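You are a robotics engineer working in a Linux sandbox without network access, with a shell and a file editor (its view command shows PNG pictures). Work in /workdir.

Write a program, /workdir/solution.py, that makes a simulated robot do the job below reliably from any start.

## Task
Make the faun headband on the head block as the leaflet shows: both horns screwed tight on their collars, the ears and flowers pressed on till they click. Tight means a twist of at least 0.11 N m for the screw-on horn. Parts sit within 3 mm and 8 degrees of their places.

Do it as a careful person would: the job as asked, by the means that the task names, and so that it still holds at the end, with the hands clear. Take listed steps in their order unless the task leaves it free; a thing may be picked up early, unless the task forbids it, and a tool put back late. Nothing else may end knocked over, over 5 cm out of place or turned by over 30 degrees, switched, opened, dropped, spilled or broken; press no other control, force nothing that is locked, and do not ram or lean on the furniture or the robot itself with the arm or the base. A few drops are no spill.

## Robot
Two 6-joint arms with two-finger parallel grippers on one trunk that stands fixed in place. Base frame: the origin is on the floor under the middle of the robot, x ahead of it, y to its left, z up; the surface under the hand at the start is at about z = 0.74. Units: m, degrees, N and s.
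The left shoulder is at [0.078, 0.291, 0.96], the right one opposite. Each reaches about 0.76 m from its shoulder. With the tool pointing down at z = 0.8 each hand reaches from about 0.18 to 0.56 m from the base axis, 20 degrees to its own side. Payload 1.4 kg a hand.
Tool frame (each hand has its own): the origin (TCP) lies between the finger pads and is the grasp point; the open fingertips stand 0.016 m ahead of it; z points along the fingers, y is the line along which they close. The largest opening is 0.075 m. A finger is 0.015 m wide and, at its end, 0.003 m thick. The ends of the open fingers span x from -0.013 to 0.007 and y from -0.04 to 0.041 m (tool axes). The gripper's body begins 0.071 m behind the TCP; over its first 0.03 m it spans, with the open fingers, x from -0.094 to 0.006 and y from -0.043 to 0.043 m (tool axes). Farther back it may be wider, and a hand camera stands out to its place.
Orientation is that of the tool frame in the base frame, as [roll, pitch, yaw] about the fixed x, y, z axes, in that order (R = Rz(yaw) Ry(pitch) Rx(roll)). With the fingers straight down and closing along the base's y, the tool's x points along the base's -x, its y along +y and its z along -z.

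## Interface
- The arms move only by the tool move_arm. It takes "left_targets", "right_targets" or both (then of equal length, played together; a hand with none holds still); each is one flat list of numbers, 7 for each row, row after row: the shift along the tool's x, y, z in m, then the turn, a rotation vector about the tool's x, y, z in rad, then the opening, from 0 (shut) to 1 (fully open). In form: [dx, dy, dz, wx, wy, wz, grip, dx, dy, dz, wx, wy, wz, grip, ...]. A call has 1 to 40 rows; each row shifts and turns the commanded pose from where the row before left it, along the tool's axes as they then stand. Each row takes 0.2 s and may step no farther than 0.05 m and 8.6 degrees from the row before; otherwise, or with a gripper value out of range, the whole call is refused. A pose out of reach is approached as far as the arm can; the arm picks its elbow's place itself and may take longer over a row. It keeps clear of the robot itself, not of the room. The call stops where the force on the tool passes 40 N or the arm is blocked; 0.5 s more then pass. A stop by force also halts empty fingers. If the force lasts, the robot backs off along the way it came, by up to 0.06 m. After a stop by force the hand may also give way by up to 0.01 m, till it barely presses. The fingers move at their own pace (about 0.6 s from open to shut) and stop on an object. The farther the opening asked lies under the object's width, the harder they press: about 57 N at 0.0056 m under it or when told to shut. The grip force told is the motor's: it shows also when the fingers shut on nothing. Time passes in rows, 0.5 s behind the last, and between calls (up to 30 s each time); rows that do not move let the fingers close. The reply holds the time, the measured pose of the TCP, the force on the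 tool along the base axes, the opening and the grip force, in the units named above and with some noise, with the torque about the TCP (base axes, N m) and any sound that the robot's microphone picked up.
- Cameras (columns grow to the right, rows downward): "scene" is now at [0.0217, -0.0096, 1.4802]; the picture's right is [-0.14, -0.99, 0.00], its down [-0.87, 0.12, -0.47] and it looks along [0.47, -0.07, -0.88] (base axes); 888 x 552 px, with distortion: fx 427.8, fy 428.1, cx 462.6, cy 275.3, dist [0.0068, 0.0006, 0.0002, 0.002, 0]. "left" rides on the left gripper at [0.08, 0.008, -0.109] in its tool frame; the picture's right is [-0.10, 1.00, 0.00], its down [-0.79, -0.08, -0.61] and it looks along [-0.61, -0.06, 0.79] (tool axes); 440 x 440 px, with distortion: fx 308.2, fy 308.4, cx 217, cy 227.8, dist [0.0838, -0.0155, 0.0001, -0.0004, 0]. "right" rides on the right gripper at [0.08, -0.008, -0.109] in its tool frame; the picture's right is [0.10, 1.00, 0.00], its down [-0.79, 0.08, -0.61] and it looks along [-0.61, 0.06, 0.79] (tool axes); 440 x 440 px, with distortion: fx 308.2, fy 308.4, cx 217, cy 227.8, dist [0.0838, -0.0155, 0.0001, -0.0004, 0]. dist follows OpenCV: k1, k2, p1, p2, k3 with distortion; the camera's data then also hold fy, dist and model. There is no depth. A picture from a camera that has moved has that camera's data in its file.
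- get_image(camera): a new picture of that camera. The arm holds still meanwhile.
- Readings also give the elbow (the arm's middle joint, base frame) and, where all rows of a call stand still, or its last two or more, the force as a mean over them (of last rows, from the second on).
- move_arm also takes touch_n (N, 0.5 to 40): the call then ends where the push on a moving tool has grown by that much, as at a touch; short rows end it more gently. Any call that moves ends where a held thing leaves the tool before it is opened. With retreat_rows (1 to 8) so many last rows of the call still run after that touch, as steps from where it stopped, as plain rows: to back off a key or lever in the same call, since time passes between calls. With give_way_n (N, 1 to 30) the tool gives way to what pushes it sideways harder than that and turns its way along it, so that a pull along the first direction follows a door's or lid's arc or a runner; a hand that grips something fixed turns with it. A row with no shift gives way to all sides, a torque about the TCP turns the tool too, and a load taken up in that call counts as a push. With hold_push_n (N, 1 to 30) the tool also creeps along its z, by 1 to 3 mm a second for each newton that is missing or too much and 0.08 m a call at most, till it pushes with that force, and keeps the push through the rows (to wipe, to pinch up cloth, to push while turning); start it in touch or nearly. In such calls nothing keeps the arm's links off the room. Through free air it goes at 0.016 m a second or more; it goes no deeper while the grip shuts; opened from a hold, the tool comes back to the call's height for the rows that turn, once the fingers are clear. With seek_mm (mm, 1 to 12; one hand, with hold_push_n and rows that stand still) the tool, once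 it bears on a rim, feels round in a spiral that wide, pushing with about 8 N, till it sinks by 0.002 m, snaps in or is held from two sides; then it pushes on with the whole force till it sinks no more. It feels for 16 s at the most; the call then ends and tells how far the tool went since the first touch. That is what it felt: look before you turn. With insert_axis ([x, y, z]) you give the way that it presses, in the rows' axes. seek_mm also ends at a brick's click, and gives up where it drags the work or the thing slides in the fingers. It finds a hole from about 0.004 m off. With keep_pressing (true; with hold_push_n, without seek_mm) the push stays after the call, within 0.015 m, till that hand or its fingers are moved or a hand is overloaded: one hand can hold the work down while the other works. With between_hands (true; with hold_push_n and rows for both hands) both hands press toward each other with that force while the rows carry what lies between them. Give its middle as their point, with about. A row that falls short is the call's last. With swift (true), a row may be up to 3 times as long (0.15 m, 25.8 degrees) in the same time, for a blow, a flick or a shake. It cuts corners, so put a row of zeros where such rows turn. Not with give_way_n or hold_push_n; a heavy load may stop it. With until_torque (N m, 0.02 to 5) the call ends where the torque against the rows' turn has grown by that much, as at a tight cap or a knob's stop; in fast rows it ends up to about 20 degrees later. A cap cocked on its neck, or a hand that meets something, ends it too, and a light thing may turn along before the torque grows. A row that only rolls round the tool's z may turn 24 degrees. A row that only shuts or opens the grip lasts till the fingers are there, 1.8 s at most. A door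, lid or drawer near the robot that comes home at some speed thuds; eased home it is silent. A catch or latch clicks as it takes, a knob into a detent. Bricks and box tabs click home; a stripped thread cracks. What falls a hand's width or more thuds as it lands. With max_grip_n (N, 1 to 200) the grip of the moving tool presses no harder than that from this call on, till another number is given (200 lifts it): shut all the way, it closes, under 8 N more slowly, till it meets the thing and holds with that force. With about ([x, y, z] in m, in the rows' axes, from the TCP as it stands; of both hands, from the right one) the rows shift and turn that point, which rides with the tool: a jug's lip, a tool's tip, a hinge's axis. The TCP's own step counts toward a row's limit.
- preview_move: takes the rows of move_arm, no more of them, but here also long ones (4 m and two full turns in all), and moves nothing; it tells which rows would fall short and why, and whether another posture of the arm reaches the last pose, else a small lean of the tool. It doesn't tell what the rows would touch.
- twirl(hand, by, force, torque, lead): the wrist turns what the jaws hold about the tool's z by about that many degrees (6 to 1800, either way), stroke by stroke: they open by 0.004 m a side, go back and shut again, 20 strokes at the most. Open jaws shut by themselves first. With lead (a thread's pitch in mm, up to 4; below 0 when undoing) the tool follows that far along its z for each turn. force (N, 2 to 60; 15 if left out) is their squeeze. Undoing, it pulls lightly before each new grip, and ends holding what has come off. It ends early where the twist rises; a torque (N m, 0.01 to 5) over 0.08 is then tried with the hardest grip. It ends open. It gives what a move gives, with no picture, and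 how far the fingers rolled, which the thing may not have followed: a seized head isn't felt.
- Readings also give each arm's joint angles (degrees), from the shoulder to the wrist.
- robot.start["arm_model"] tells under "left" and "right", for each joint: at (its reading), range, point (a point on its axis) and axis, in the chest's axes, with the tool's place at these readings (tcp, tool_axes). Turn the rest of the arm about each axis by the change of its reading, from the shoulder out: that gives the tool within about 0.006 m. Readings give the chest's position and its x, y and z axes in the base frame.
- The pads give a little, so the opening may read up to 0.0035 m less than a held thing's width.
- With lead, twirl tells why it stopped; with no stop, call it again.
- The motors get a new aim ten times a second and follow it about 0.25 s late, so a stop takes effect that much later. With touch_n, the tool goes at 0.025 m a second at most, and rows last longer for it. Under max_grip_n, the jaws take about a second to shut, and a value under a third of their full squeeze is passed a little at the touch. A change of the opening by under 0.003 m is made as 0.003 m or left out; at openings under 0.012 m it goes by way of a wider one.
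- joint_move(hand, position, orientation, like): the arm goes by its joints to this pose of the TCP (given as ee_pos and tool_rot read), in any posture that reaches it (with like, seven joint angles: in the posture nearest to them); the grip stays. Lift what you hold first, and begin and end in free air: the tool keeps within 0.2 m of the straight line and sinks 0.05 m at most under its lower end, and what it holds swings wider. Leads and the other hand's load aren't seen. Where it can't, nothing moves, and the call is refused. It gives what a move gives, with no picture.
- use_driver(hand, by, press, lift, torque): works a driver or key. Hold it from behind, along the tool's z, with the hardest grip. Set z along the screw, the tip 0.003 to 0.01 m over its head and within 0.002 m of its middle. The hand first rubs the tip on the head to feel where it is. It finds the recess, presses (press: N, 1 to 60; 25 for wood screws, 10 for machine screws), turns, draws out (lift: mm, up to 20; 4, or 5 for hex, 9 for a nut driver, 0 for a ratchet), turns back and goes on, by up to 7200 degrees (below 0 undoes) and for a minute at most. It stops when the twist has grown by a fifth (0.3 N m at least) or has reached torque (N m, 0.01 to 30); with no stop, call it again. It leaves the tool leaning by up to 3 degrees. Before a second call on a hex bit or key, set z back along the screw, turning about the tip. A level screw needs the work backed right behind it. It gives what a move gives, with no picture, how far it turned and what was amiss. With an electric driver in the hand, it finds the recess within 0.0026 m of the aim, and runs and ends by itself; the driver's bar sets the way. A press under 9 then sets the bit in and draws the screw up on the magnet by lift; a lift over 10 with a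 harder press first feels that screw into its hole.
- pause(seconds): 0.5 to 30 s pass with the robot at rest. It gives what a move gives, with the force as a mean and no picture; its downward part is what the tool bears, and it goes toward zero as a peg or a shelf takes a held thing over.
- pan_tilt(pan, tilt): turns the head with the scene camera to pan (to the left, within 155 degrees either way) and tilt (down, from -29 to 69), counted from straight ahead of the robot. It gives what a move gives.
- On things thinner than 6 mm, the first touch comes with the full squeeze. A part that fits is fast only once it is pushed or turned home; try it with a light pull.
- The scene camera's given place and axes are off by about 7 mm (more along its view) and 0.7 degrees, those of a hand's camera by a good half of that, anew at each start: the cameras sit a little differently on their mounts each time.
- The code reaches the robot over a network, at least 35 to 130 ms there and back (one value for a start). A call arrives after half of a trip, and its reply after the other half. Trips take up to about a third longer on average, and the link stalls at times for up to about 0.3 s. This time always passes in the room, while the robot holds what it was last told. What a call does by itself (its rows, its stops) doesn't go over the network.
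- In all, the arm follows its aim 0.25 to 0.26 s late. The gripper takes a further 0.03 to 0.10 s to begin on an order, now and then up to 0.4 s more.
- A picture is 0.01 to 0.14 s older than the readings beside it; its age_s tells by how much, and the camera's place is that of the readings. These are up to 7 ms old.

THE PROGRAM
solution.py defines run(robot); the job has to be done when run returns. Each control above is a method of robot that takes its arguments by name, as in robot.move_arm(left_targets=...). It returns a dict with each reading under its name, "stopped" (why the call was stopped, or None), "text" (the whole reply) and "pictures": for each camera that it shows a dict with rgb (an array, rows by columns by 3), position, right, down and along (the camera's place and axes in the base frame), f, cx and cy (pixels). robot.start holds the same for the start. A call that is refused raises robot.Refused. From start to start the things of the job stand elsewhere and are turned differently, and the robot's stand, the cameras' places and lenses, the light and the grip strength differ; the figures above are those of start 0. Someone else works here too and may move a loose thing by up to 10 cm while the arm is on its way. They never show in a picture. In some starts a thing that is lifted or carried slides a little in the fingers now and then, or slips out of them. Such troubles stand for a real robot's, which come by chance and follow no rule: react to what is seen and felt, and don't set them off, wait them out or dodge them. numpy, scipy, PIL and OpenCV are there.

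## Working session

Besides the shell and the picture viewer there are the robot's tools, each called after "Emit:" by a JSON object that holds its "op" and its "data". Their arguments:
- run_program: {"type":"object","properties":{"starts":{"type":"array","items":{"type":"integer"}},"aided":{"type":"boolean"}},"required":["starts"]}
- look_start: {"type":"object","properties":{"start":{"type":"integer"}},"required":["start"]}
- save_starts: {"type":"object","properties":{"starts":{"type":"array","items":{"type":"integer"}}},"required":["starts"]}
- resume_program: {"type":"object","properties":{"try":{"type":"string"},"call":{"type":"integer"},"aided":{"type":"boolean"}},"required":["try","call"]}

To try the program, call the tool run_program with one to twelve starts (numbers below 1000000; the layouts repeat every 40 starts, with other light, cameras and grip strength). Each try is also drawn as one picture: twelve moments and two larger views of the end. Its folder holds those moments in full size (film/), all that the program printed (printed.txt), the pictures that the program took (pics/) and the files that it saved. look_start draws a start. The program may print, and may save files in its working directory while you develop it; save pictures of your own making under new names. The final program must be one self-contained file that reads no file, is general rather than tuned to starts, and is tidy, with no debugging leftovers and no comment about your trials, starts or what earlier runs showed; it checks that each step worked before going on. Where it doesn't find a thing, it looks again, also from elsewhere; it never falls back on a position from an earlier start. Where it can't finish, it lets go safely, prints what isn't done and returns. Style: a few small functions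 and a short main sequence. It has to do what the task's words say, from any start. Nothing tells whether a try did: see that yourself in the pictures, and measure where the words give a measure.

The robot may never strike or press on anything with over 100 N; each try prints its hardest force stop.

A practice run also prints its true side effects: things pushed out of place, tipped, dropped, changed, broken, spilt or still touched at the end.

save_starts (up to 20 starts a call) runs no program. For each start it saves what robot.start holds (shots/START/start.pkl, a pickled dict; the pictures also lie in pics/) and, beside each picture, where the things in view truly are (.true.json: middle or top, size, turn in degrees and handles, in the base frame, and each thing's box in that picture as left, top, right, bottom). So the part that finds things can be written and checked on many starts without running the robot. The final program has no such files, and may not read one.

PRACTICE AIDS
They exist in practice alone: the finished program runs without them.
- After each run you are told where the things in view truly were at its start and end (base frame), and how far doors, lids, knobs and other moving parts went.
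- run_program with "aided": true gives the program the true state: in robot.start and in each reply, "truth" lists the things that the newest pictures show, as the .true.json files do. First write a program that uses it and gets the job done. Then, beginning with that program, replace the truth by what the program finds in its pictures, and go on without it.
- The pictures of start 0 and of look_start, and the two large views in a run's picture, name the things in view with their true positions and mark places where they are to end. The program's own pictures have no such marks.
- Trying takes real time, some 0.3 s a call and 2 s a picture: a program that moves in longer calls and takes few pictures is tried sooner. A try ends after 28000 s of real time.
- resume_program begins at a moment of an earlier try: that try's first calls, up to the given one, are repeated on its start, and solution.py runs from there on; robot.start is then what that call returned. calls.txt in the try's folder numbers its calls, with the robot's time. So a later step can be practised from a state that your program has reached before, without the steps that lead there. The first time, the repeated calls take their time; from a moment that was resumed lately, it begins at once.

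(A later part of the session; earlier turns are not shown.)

Emit:
{"op": "run_program", "data": {"starts": [119,121,91,92,93,94,95,97,99,100]}}

```text
start 119: the program ran to its end; ended at 2552 s after 1085 calls; force stops 0; side effects: none; picture: runs/046_start119/film.png
truly, at the start (base frame, m): vine headband middle [0.462, 0.489, 0.811], turned -70.0 degrees; moss collar middle [0.562, 0.195, 0.754], turned 178.0 degrees; moss collar middle [0.293, 0.062, 0.753], turned -36.0 degrees; screw-on horn middle [0.297, -0.307, 0.757], turned -172.0 degrees; left faun ear middle [0.54, 0.338, 0.754], turned 106.0 degrees; screw-on horn middle [0.436, -0.229, 0.761], turned 39.0 degrees; right faun ear middle [0.423, -0.172, 0.754], turned 149.0 degrees; red rose middle [0.397, -0.307, 0.751], turned 154.0 degrees; white daisy middle [0.32, 0.417, 0.761], turned 4.0 degrees; white daisy middle [0.531, -0.193, 0.761], turned 180.0 degrees; pink rose middle [0.302, 0.171, 0.761], turned -19.0 degrees; pink rose middle [0.296, -0.216, 0.761], turned -99.0 degrees; yellow sunflower middle [0.323, -0.003, 0.761], turned -7.0 degrees; head block middle [0.43, 0.125, 0.824], turned -90.0 degrees; dial thermometer middle [0.538, -0.405, 0.801], turned -90.0 degrees; headband board middle [0.43, 0.125, 0.754], turned -90.0 degrees
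truly, at the end (base frame, m): vine headband middle [0.411, 0.126, 0.855], turned -90.0 degrees; moss collar middle [0.431, 0.167, 0.907], turned -37.0 degrees; moss collar middle [0.43, 0.085, 0.907], turned -121.0 degrees; screw-on horn middle [0.436, 0.085, 0.949], turned -88.0 degrees; left faun ear middle [0.431, 0.241, 0.88], turned -91.0 degrees; screw-on horn middle [0.436, 0.167, 0.949], turned -93.0 degrees; right faun ear middle [0.431, 0.011, 0.88], turned -89.0 degrees; red rose middle [0.384, 0.126, 0.913], turned -72.0 degrees; white daisy middle [0.387, 0.16, 0.907], turned -76.0 degrees; white daisy middle [0.387, 0.092, 0.907], turned 169.0 degrees; pink rose middle [0.396, 0.192, 0.89], turned 10.0 degrees; pink rose middle [0.396, 0.06, 0.89], turned -117.0 degrees; yellow sunflower middle [0.431, 0.126, 0.919], turned 74.0 degrees; filling funnel middle [0.538, -0.5, 0.808], turned -90.0 degrees; dial thermometer middle [0.538, -0.405, 0.801], turned -90.0 degrees; brown pellet cup middle [0.535, -0.62, 0.779], turned -90.0 degrees
right horn: it is not where it was
The faun headband is made.

start 121: the program ran to its end; ended at 3083 s after 1349 calls; force stops 0; side effects: none; picture: runs/046_start121/film.png
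truly, at the start (base frame, m): vine headband middle [0.52, 0.309, 0.811], turned 124.0 degrees; moss collar middle [0.434, -0.358, 0.754], turned 94.0 degrees; moss collar middle [0.354, -0.381, 0.754], turned 110.0 degrees; screw-on horn middle [0.519, 0.123, 0.76], turned 75.0 degrees; left faun ear middle [0.356, 0.167, 0.754], turned 98.0 degrees; screw-on horn middle [0.262, -0.231, 0.761], turned -155.0 degrees; right faun ear middle [0.509, -0.247, 0.753], turned -111.0 degrees; red rose middle [0.508, 0.004, 0.761], turned 41.0 degrees; white daisy middle [0.455, 0.17, 0.761], turned 101.0 degrees; white daisy middle [0.253, -0.301, 0.761], turned -24.0 degrees; pink rose middle [0.346, 0.27, 0.761], turned 9.0 degrees; pink rose middle [0.234, -0.124, 0.752], turned -129.0 degrees; yellow sunflower middle [0.385, 0.337, 0.761], turned -152.0 degrees; head block middle [0.38, -0.025, 0.824], turned -90.0 degrees; headband board middle [0.38, -0.025, 0.754], turned -90.0 degrees; headband leaflet middle [0.656, -0.019, 0.873], turned -89.0 degrees
truly, at the end (base frame, m): vine headband middle [0.361, -0.024, 0.855], turned -90.0 degrees; moss collar middle [0.38, 0.016, 0.907], turned -108.0 degrees; moss collar middle [0.38, -0.065, 0.907], turned -10.0 degrees; screw-on horn middle [0.386, 0.017, 0.949], turned -85.0 degrees; left faun ear middle [0.382, 0.09, 0.88], turned -92.0 degrees; screw-on horn middle [0.386, -0.065, 0.949], turned -89.0 degrees; right faun ear middle [0.382, -0.139, 0.88], turned -88.0 degrees; red rose middle [0.334, -0.024, 0.913], turned 54.0 degrees; white daisy middle [0.337, 0.01, 0.907], turned 96.0 degrees; white daisy middle [0.337, -0.058, 0.907], turned -166.0 degrees; pink rose middle [0.346, 0.042, 0.89], turned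 -120.0 degrees; pink rose middle [0.346, -0.09, 0.89], turned 161.0 degrees; yellow sunflower middle [0.381, -0.024, 0.919], turned 139.0 degrees; dial thermometer middle [0.488, -0.555, 0.801], turned -90.0 degrees; filling funnel middle [0.488, -0.65, 0.808], turned -90.0 degrees; brown pellet cup middle [0.485, -0.77, 0.779], turned -90.0 degrees
right horn: the right arm was stopped in row 5 (right hand): the held thing left the tool; the commanded pose is now the measured one
right daisy: it is not where it was
The faun headband is made.

start 91: the program ran to its end; ended at 2694 s after 1158 calls; force stops 0; side effects: none; picture: runs/046_start91/film.png
truly, at the start (base frame, m): vine headband middle [0.348, 0.359, 0.811], turned -168.0 degrees; moss collar middle [0.37, 0.1, 0.754], turned -105.0 degrees; moss collar middle [0.298, -0.163, 0.754], turned 70.0 degrees; screw-on horn middle [0.555, -0.137, 0.761], turned 48.0 degrees; left faun ear middle [0.552, 0.185, 0.754], turned -81.0 degrees; screw-on horn middle [0.271, -0.321, 0.755], turned -146.0 degrees; right faun ear middle [0.516, -0.323, 0.754], turned 38.0 degrees; red rose middle [0.3, 0.0, 0.761], turned 127.0 degrees; white daisy middle [0.301, 0.069, 0.761], turned -138.0 degrees; white daisy middle [0.456, -0.414, 0.761], turned -43.0 degrees; pink rose middle [0.55, 0.064, 0.761], turned -37.0 degrees; pink rose middle [0.428, -0.36, 0.761], turned 121.0 degrees; yellow sunflower middle [0.467, 0.272, 0.761], turned 50.0 degrees; head block middle [0.43, -0.025, 0.824], turned -90.0 degrees; headband board middle [0.43, -0.025, 0.754], turned -90.0 degrees
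truly, at the end (base frame, m): vine headband middle [0.411, -0.025, 0.855], turned -90.0 degrees; moss collar middle [0.432, 0.015, 0.907], turned 108.0 degrees; moss collar middle [0.431, -0.066, 0.907], turned 15.0 degrees; screw-on horn middle [0.436, 0.016, 0.949], turned -90.0 degrees; left faun ear middle [0.432, 0.089, 0.88], turned -90.0 degrees; screw-on horn middle [0.436, -0.066, 0.949], turned -91.0 degrees; right faun ear middle [0.431, -0.14, 0.88], turned -89.0 degrees; red rose middle [0.384, -0.025, 0.913], turned 144.0 degrees; white daisy middle [0.387, 0.009, 0.907], turned 170.0 degrees; white daisy middle [0.387, -0.059, 0.907], turned 7.0 degrees; pink rose middle [0.396, 0.041, 0.89], turned -51.0 degrees; pink rose middle [0.396, -0.091, 0.89], turned -102.0 degrees; yellow sunflower middle [0.431, -0.025, 0.919], turned -4.0 degrees; dial thermometer middle [0.538, -0.555, 0.801], turned -90.0 degrees; filling funnel middle [0.538, -0.65, 0.808], turned -90.0 degrees
The faun headband is made.

start 92: the program ran to its end; ended at 2876 s after 1248 calls; force stops 0; side effects: none; picture: runs/046_start92/film.png
truly, at the start (base frame, m): vine headband middle [0.46, 0.302, 0.815], turned 80.0 degrees; moss collar middle [0.569, -0.139, 0.752], turned -90.0 degrees; moss collar middle [0.413, -0.342, 0.754], turned 136.0 degrees; screw-on horn middle [0.562, 0.093, 0.762], turned 62.0 degrees; left faun ear middle [0.367, 0.423, 0.754], turned 119.0 degrees; screw-on horn middle [0.527, -0.262, 0.761], turned -19.0 degrees; right faun ear middle [0.433, -0.218, 0.754], turned 42.0 degrees; red rose middle [0.499, -0.341, 0.761], turned -4.0 degrees; white daisy middle [0.496, 0.156, 0.761], turned 80.0 degrees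; white daisy middle [0.387, -0.107, 0.761], turned 38.0 degrees; pink rose middle [0.28, -0.134, 0.752], turned 49.0 degrees; pink rose middle [0.317, 0.113, 0.761], turned 16.0 degrees; yellow sunflower middle [0.309, -0.025, 0.761], turned 121.0 degrees; head block middle [0.43, 0.025, 0.824], turned -90.0 degrees; headband board middle [0.43, 0.025, 0.754], turned -90.0 degrees
truly, at the end (base frame, m): vine headband middle [0.412, 0.026, 0.855], turned -91.0 degrees; moss collar middle [0.431, 0.066, 0.907], turned 5.0 degrees; moss collar middle [0.43, -0.016, 0.907], turned 136.0 degrees; screw-on horn middle [0.437, 0.066, 0.949], turned -92.0 degrees; left faun ear middle [0.434, 0.14, 0.88], turned -91.0 degrees; screw-on horn middle [0.435, -0.016, 0.949], turned -90.0 degrees; right faun ear middle [0.429, -0.089, 0.88], turned -91.0 degrees; red rose middle [0.384, 0.026, 0.913], turned 27.0 degrees; white daisy middle [0.388, 0.06, 0.907], turned -141.0 degrees; white daisy middle [0.386, -0.008, 0.907], turned 32.0 degrees; pink rose middle [0.395, -0.04, 0.89], turned 18.0 degrees; pink rose middle [0.398, 0.092, 0.89], turned 41.0 degrees; yellow sunflower middle [0.431, 0.025, 0.919], turned -176.0 degrees; dial thermometer middle [0.538, -0.505, 0.801], turned -90.0 degrees; filling funnel middle [0.538, -0.6, 0.808], turned -90.0 degrees; brown pellet cup middle [0.535, -0.72, 0.779], turned -90.0 degrees
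The faun headband is made.

start 93: the program ran to its end; ended at 2797 s after 1219 calls; force stops 0; side effects: none; picture: runs/046_start93/film.png
truly, at the start (base frame, m): vine headband middle [0.503, 0.428, 0.815], turned 156.0 degrees; moss collar middle [0.563, -0.189, 0.754], turned 82.0 degrees; moss collar middle [0.415, -0.16, 0.754], turned -13.0 degrees; screw-on horn middle [0.291, 0.001, 0.752], turned -41.0 degrees; left faun ear middle [0.334, 0.215, 0.751], turned 95.0 degrees; screw-on horn middle [0.333, -0.34, 0.756], turned 69.0 degrees; right faun ear middle [0.548, -0.314, 0.754], turned -102.0 degrees; red rose middle [0.332, -0.19, 0.751], turned 83.0 degrees; white daisy middle [0.627, 0.319, 0.752], turned -15.0 degrees; white daisy middle [0.331, 0.112, 0.752], turned -121.0 degrees; pink rose middle [0.452, 0.305, 0.761], turned -107.0 degrees; pink rose middle [0.456, -0.304, 0.761], turned 121.0 degrees; yellow sunflower middle [0.353, 0.36, 0.761], turned 86.0 degrees; dial thermometer middle [0.588, -0.505, 0.801], turned -90.0 degrees; head block middle [0.48, 0.025, 0.824], turned -90.0 degrees; filling funnel middle [0.588, -0.6, 0.808], turned -90.0 degrees
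truly, at the end (base frame, m): vine headband middle [0.461, 0.025, 0.855], turned -90.0 degrees; moss collar middle [0.48, -0.017, 0.907], turned 116.0 degrees; moss collar middle [0.48, 0.066, 0.907], turned -15.0 degrees; screw-on horn middle [0.486, 0.066, 0.949], turned -88.0 degrees; left faun ear middle [0.481, 0.14, 0.88], turned -91.0 degrees; screw-on horn middle [0.486, -0.016, 0.949], turned -91.0 degrees; right faun ear middle [0.481, -0.09, 0.88], turned -88.0 degrees; red rose middle [0.434, 0.025, 0.913], turned 169.0 degrees; white daisy middle [0.437, 0.059, 0.907], turned -1.0 degrees; white daisy middle [0.436, -0.009, 0.907], turned 130.0 degrees; pink rose middle [0.446, 0.091, 0.89], turned -118.0 degrees; pink rose middle [0.445, -0.041, 0.89], turned 128.0 degrees; yellow sunflower middle [0.481, 0.025, 0.919], turned -73.0 degrees; dial thermometer middle [0.588, -0.505, 0.801], turned -90.0 degrees; filling funnel middle [0.588, -0.6, 0.808], turned -90.0 degrees
The faun headband is made.

start 94: the program ran to its end; ended at 2798 s after 1202 calls; force stops 0; side effects: none; picture: runs/046_start94/film.png
truly, at the start (base frame, m): vine headband middle [0.437, 0.221, 0.815], turned -176.0 degrees; moss collar middle [0.353, -0.308, 0.754], turned 131.0 degrees; moss collar middle [0.241, -0.245, 0.752], turned -93.0 degrees; screw-on horn middle [0.426, -0.251, 0.761], turned 164.0 degrees; left faun ear middle [0.271, 0.418, 0.75], turned 8.0 degrees; screw-on horn middle [0.357, -0.42, 0.761], turned 77.0 degrees; right faun ear middle [0.508, -0.346, 0.753], turned 15.0 degrees; red rose middle [0.432, -0.402, 0.761], turned -118.0 degrees; white daisy middle [0.252, 0.27, 0.761], turned -178.0 degrees;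 white daisy middle [0.285, -0.42, 0.761], turned 41.0 degrees; pink rose middle [0.232, 0.175, 0.751], turned 152.0 degrees; pink rose middle [0.338, -0.145, 0.761], turned 112.0 degrees; yellow sunflower middle [0.417, 0.113, 0.761], turned -54.0 degrees; head block middle [0.38, -0.025, 0.824], turned -90.0 degrees; headband board middle [0.38, -0.025, 0.754], turned -90.0 degrees; dial thermometer middle [0.488, -0.555, 0.801], turned -90.0 degrees
truly, at the end (base frame, m): vine headband middle [0.361, -0.024, 0.855], turned -90.0 degrees; moss collar middle [0.381, -0.066, 0.907], turned -25.0 degrees; moss collar middle [0.381, 0.016, 0.907], turned -42.0 degrees; screw-on horn middle [0.386, 0.017, 0.949], turned -90.0 degrees; left faun ear middle [0.381, 0.091, 0.88], turned -89.0 degrees; screw-on horn middle [0.386, -0.065, 0.949], turned -91.0 degrees; right faun ear middle [0.38, -0.139, 0.88], turned -91.0 degrees; red rose middle [0.334, -0.024, 0.913], turned -89.0 degrees; white daisy middle [0.337, 0.01, 0.907], turned 105.0 degrees; white daisy middle [0.337, -0.058, 0.907], turned 136.0 degrees; pink rose middle [0.346, 0.042, 0.89], turned -85.0 degrees; pink rose middle [0.346, -0.09, 0.89], turned 114.0 degrees; yellow sunflower middle [0.381, -0.024, 0.919], turned 54.0 degrees; dial thermometer middle [0.488, -0.555, 0.801], turned -90.0 degrees; filling funnel middle [0.488, -0.65, 0.808], turned -90.0 degrees
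left collar: the fingers missed it
The faun headband is made.

start 95: the program ran to its end; ended at 2963 s after 1300 calls; force stops 0; side effects: none; picture: runs/046_start95/film.png
truly, at the start (base frame, m): vine headband middle [0.461, 0.263, 0.815], turned 110.0 degrees; moss collar middle [0.257, -0.045, 0.754], turned 80.0 degrees; moss collar middle [0.367, -0.322, 0.754], turned 81.0 degrees; screw-on horn middle [0.497, -0.206, 0.761], turned -56.0 degrees; left faun ear middle [0.288, 0.163, 0.754], turned -8.0 degrees; screw-on horn middle [0.351, -0.558, 0.752], turned 52.0 degrees; right faun ear middle [0.409, -0.428, 0.754], turned 122.0 degrees; red rose middle [0.237, -0.1, 0.752], turned -135.0 degrees; white daisy middle [0.358, 0.296, 0.761], turned -105.0 degrees; white daisy middle [0.26, -0.168, 0.761], turned 86.0 degrees; pink rose middle [0.361, 0.143, 0.761], turned -13.0 degrees; pink rose middle [0.226, -0.395, 0.753], turned 92.0 degrees; yellow sunflower middle [0.229, 0.042, 0.754], turned -77.0 degrees; head block middle [0.38, -0.075, 0.824], turned -90.0 degrees; headband board middle [0.38, -0.075, 0.754], turned -90.0 degrees; headband leaflet middle [0.656, -0.12, 0.873], turned -90.0 degrees
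truly, at the end (base frame, m): vine headband middle [0.361, -0.075, 0.855], turned -90.0 degrees; moss collar middle [0.381, -0.035, 0.907], turned -91.0 degrees; moss collar middle [0.381, -0.116, 0.907], turned -127.0 degrees; screw-on horn middle [0.386, -0.034, 0.949], turned -87.0 degrees; left faun ear middle [0.381, 0.039, 0.88], turned -90.0 degrees; screw-on horn middle [0.386, -0.116, 0.949], turned -91.0 degrees; right faun ear middle [0.381, -0.19, 0.88], turned -89.0 degrees; red rose middle [0.334, -0.075, 0.913], turned -114.0 degrees; white daisy middle [0.337, -0.041, 0.907], turned -34.0 degrees; white daisy middle [0.337, -0.109, 0.907], turned 114.0 degrees; pink rose middle [0.346, -0.009, 0.89], turned -122.0 degrees; pink rose middle [0.346, -0.141, 0.89], turned -24.0 degrees; yellow sunflower middle [0.381, -0.075, 0.919], turned -147.0 degrees; dial thermometer middle [0.488, -0.605, 0.801], turned -90.0 degrees; filling funnel middle [0.488, -0.7, 0.808], turned -90.0 degrees
The faun headband is made.

start 97: the program ran to its end; ended at 2687 s after 1191 calls; force stops 0; side effects: none; picture: runs/046_start97/film.png
truly, at the start (base frame, m): vine headband middle [0.502, 0.376, 0.815], turned 93.0 degrees; moss collar middle [0.351, -0.108, 0.754], turned 85.0 degrees; moss collar middle [0.382, -0.177, 0.754], turned 135.0 degrees; screw-on horn middle [0.484, -0.08, 0.761], turned -4.0 degrees; left faun ear middle [0.384, 0.496, 0.752], turned -120.0 degrees; screw-on horn middle [0.409, -0.27, 0.761], turned 17.0 degrees; right faun ear middle [0.449, -0.189, 0.754], turned -43.0 degrees; red rose middle [0.495, -0.024, 0.761], turned -6.0 degrees; white daisy middle [0.261, 0.354, 0.761], turned -70.0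 degrees; white daisy middle [0.527, -0.185, 0.752], turned 100.0 degrees; pink rose middle [0.356, 0.344, 0.761], turned 13.0 degrees; pink rose middle [0.23, -0.102, 0.751], turned -28.0 degrees; yellow sunflower middle [0.258, 0.045, 0.761], turned 100.0 degrees; head block middle [0.38, 0.075, 0.824], turned -90.0 degrees; headband board middle [0.38, 0.075, 0.754], turned -90.0 degrees
truly, at the end (base frame, m): vine headband middle [0.361, 0.076, 0.855], turned -90.0 degrees; moss collar middle [0.381, 0.116, 0.907], turned 99.0 degrees; moss collar middle [0.38, 0.034, 0.907], turned -122.0 degrees; screw-on horn middle [0.386, 0.116, 0.949], turned -92.0 degrees; left faun ear middle [0.381, 0.19, 0.88], turned -91.0 degrees; screw-on horn middle [0.386, 0.035, 0.949], turned -90.0 degrees; right faun ear middle [0.38, -0.039, 0.88], turned -91.0 degrees; red rose middle [0.334, 0.076, 0.913], turned 14.0 degrees; white daisy middle [0.337, 0.11, 0.907], turned 123.0 degrees; white daisy middle [0.337, 0.042, 0.907], turned 107.0 degrees; pink rose middle [0.346, 0.142, 0.89], turned -3.0 degrees; pink rose middle [0.346, 0.01, 0.89], turned 162.0 degrees; yellow sunflower middle [0.381, 0.076, 0.919], turned -5.0 degrees; dial thermometer middle [0.488, -0.455, 0.801], turned -90.0 degrees; filling funnel middle [0.488, -0.55, 0.808], turned -90.0 degrees; brown pellet cup middle [0.485, -0.67, 0.779], turned -90.0 degrees
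The faun headband is made.

start 99: the program ran to its end; ended at 2822 s after 1222 calls; force stops 0; side effects: none; picture: runs/046_start99/film.png
truly, at the start (base frame, m): vine headband middle [0.535, 0.28, 0.815], turned -90.0 degrees; moss collar middle [0.349, 0.038, 0.754], turned 70.0 degrees; screw-on horn middle [0.513, -0.1, 0.761], turned 78.0 degrees; left faun ear middle [0.625, 0.346, 0.75], turned 59.0 degrees; screw-on horn middle [0.574, -0.3, 0.761], turned -168.0 degrees; right faun ear middle [0.436, -0.362, 0.754], turned 51.0 degrees; red rose middle [0.478, 0.136, 0.761], turned -177.0 degrees; white daisy middle [0.458, 0.282, 0.761], turned -19.0 degrees; white daisy middle [0.409, 0.18, 0.761], turned 71.0 degrees; pink rose middle [0.351, 0.463, 0.752], turned 48.0 degrees; pink rose middle [0.355, -0.037, 0.761], turned -98.0 degrees; yellow sunflower middle [0.56, 0.149, 0.761], turned 101.0 degrees; head block middle [0.48, 0.025, 0.824], turned -90.0 degrees; headband board middle [0.48, 0.025, 0.754], turned -90.0 degrees
truly, at the end (base frame, m): vine headband middle [0.462, 0.025, 0.855], turned -90.0 degrees; moss collar middle [0.482, 0.065, 0.907], turned 168.0 degrees; moss collar middle [0.481, -0.016, 0.907], turned 128.0 degrees; screw-on horn middle [0.487, 0.065, 0.949], turned -93.0 degrees; left faun ear middle [0.482, 0.139, 0.88], turned -90.0 degrees; screw-on horn middle [0.486, -0.016, 0.949], turned -90.0 degrees; right faun ear middle [0.48, -0.09, 0.88], turned -91.0 degrees; red rose middle [0.434, 0.025, 0.913], turned -30.0 degrees; white daisy middle [0.437, 0.059, 0.907], turned 38.0 degrees; white daisy middle [0.437, -0.009, 0.907], turned 104.0 degrees; pink rose middle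 [0.447, 0.091, 0.89], turned 20.0 degrees; pink rose middle [0.446, -0.041, 0.89], turned -123.0 degrees; yellow sunflower middle [0.481, 0.025, 0.919], turned 154.0 degrees; dial thermometer middle [0.588, -0.505, 0.801], turned -90.0 degrees; filling funnel middle [0.588, -0.6, 0.808], turned -90.0 degrees
right daisy: it does not go onto its pin
The faun headband is made.

start 100: the program ran to its end; ended at 2685 s after 1159 calls; force stops 0; side effects: none; picture: runs/046_start100/film.png
truly, at the start (base frame, m): vine headband middle [0.583, 0.292, 0.815], turned 101.0 degrees; moss collar middle [0.604, -0.009, 0.754], turned -40.0 degrees; moss collar middle [0.331, -0.129, 0.75], turned -22.0 degrees; screw-on horn middle [0.455, -0.371, 0.752], turned -113.0 degrees; left faun ear middle [0.492, 0.349, 0.754], turned -46.0 degrees; screw-on horn middle [0.604, -0.131, 0.761], turned -42.0 degrees; right faun ear middle [0.382, -0.331, 0.754], turned -167.0 degrees; red rose middle [0.565, -0.236, 0.761], turned 96.0 degrees; white daisy middle [0.423, 0.354, 0.761], turned -63.0 degrees; white daisy middle [0.51, -0.218, 0.761], turned 148.0 degrees; pink rose middle [0.426, 0.249, 0.761], turned 171.0 degrees; pink rose middle [0.337, 0.103, 0.752], turned 162.0 degrees; yellow sunflower middle [0.383, 0.517, 0.752], turned -19.0 degrees; head block middle [0.48, 0.075, 0.824], turned -90.0 degrees; headband board middle [0.48, 0.075, 0.754], turned -90.0 degrees
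truly, at the end (base frame, m): vine headband middle [0.461, 0.075, 0.855], turned -91.0 degrees; moss collar middle [0.481, 0.115, 0.907], turned 8.0 degrees; moss collar middle [0.479, 0.034, 0.907], turned 57.0 degrees; screw-on horn middle [0.485, 0.034, 0.949], turned -93.0 degrees; left faun ear middle [0.482, 0.189, 0.88], turned -91.0 degrees; screw-on horn middle [0.486, 0.116, 0.949], turned -93.0 degrees; right faun ear middle [0.478, -0.04, 0.88], turned -93.0 degrees; red rose middle [0.434, 0.076, 0.913], turned 132.0 degrees; white daisy middle [0.437, 0.11, 0.907], turned -117.0 degrees; white daisy middle [0.436, 0.042, 0.907], turned 133.0 degrees; pink rose middle [0.444, 0.009, 0.89], turned -103.0 degrees; pink rose middle [0.447, 0.141, 0.89], turned 177.0 degrees; yellow sunflower middle [0.481, 0.075, 0.919], turned 0.0 degrees; dial thermometer middle [0.588, -0.455, 0.801], turned -90.0 degrees; filling funnel middle [0.588, -0.55, 0.808], turned -90.0 degrees
The faun headband is made.
```

```bash
cd /workdir && cmp solution.py runs/046_start100/solution.py && echo same && python - <<'E'
import glob,cv2,numpy as np
ims=[]
for d in sorted(glob.glob('runs/046_*')):
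    f=sorted(glob.glob(d+'/pics/*t.png'),key=lambda p:int(p.split('/')[-1].split('_')[0]))[-1]
    im=cv2.resize(cv2.imread(f),(360,360)); cv2.putText(im,d[9:],(5,20),0,.7,(0,255,255),2); ims.append(im)
cv2.imwrite('/tmp/end046.png',np.vstack([np.hstack(ims[:5]),np.hstack(ims[5:])]))
E
```

```text
same
```

View /tmp/end046.png

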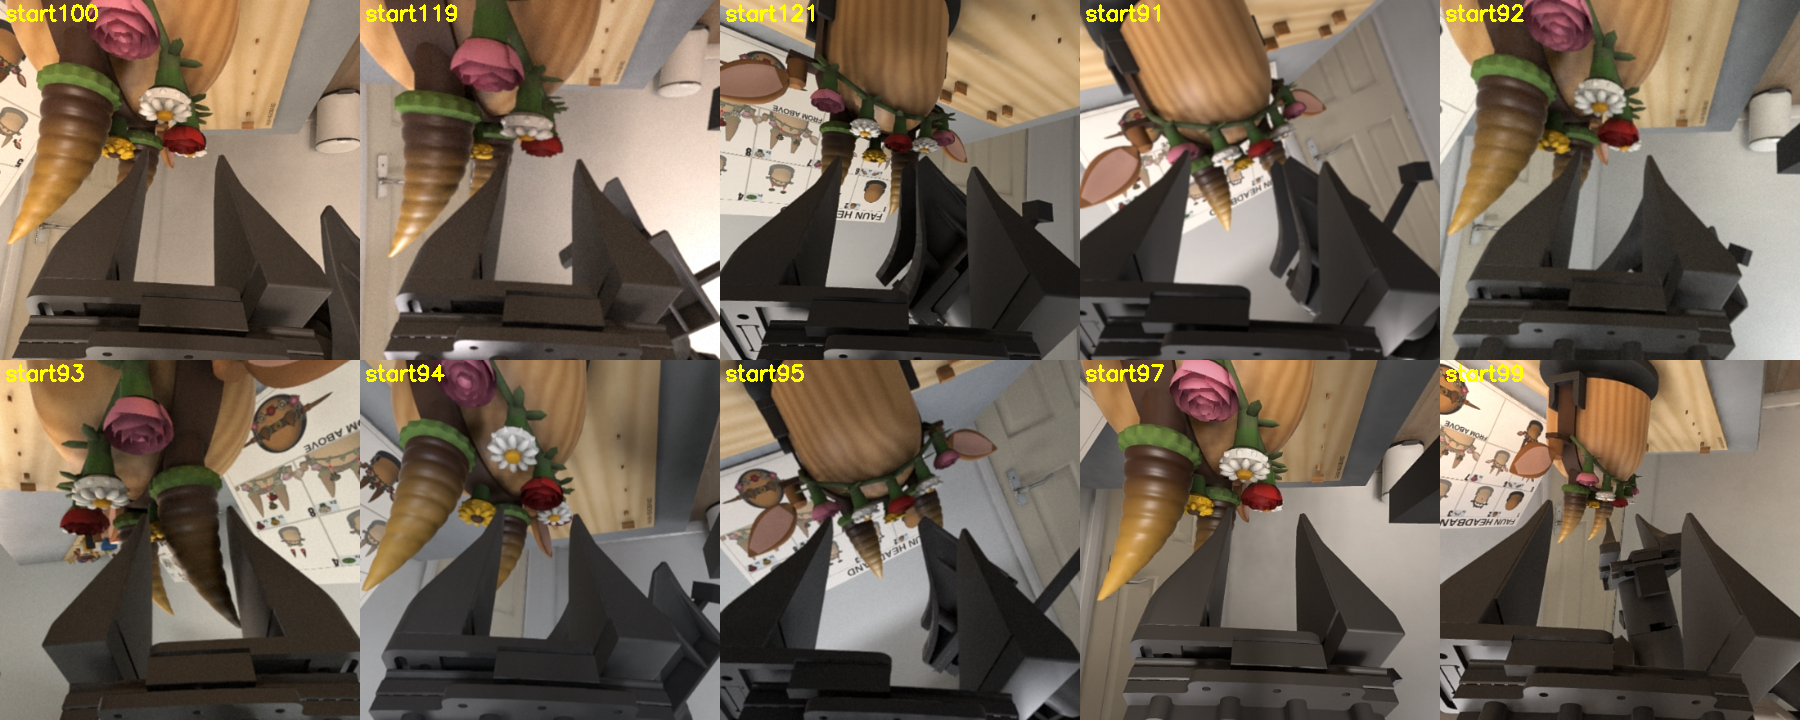

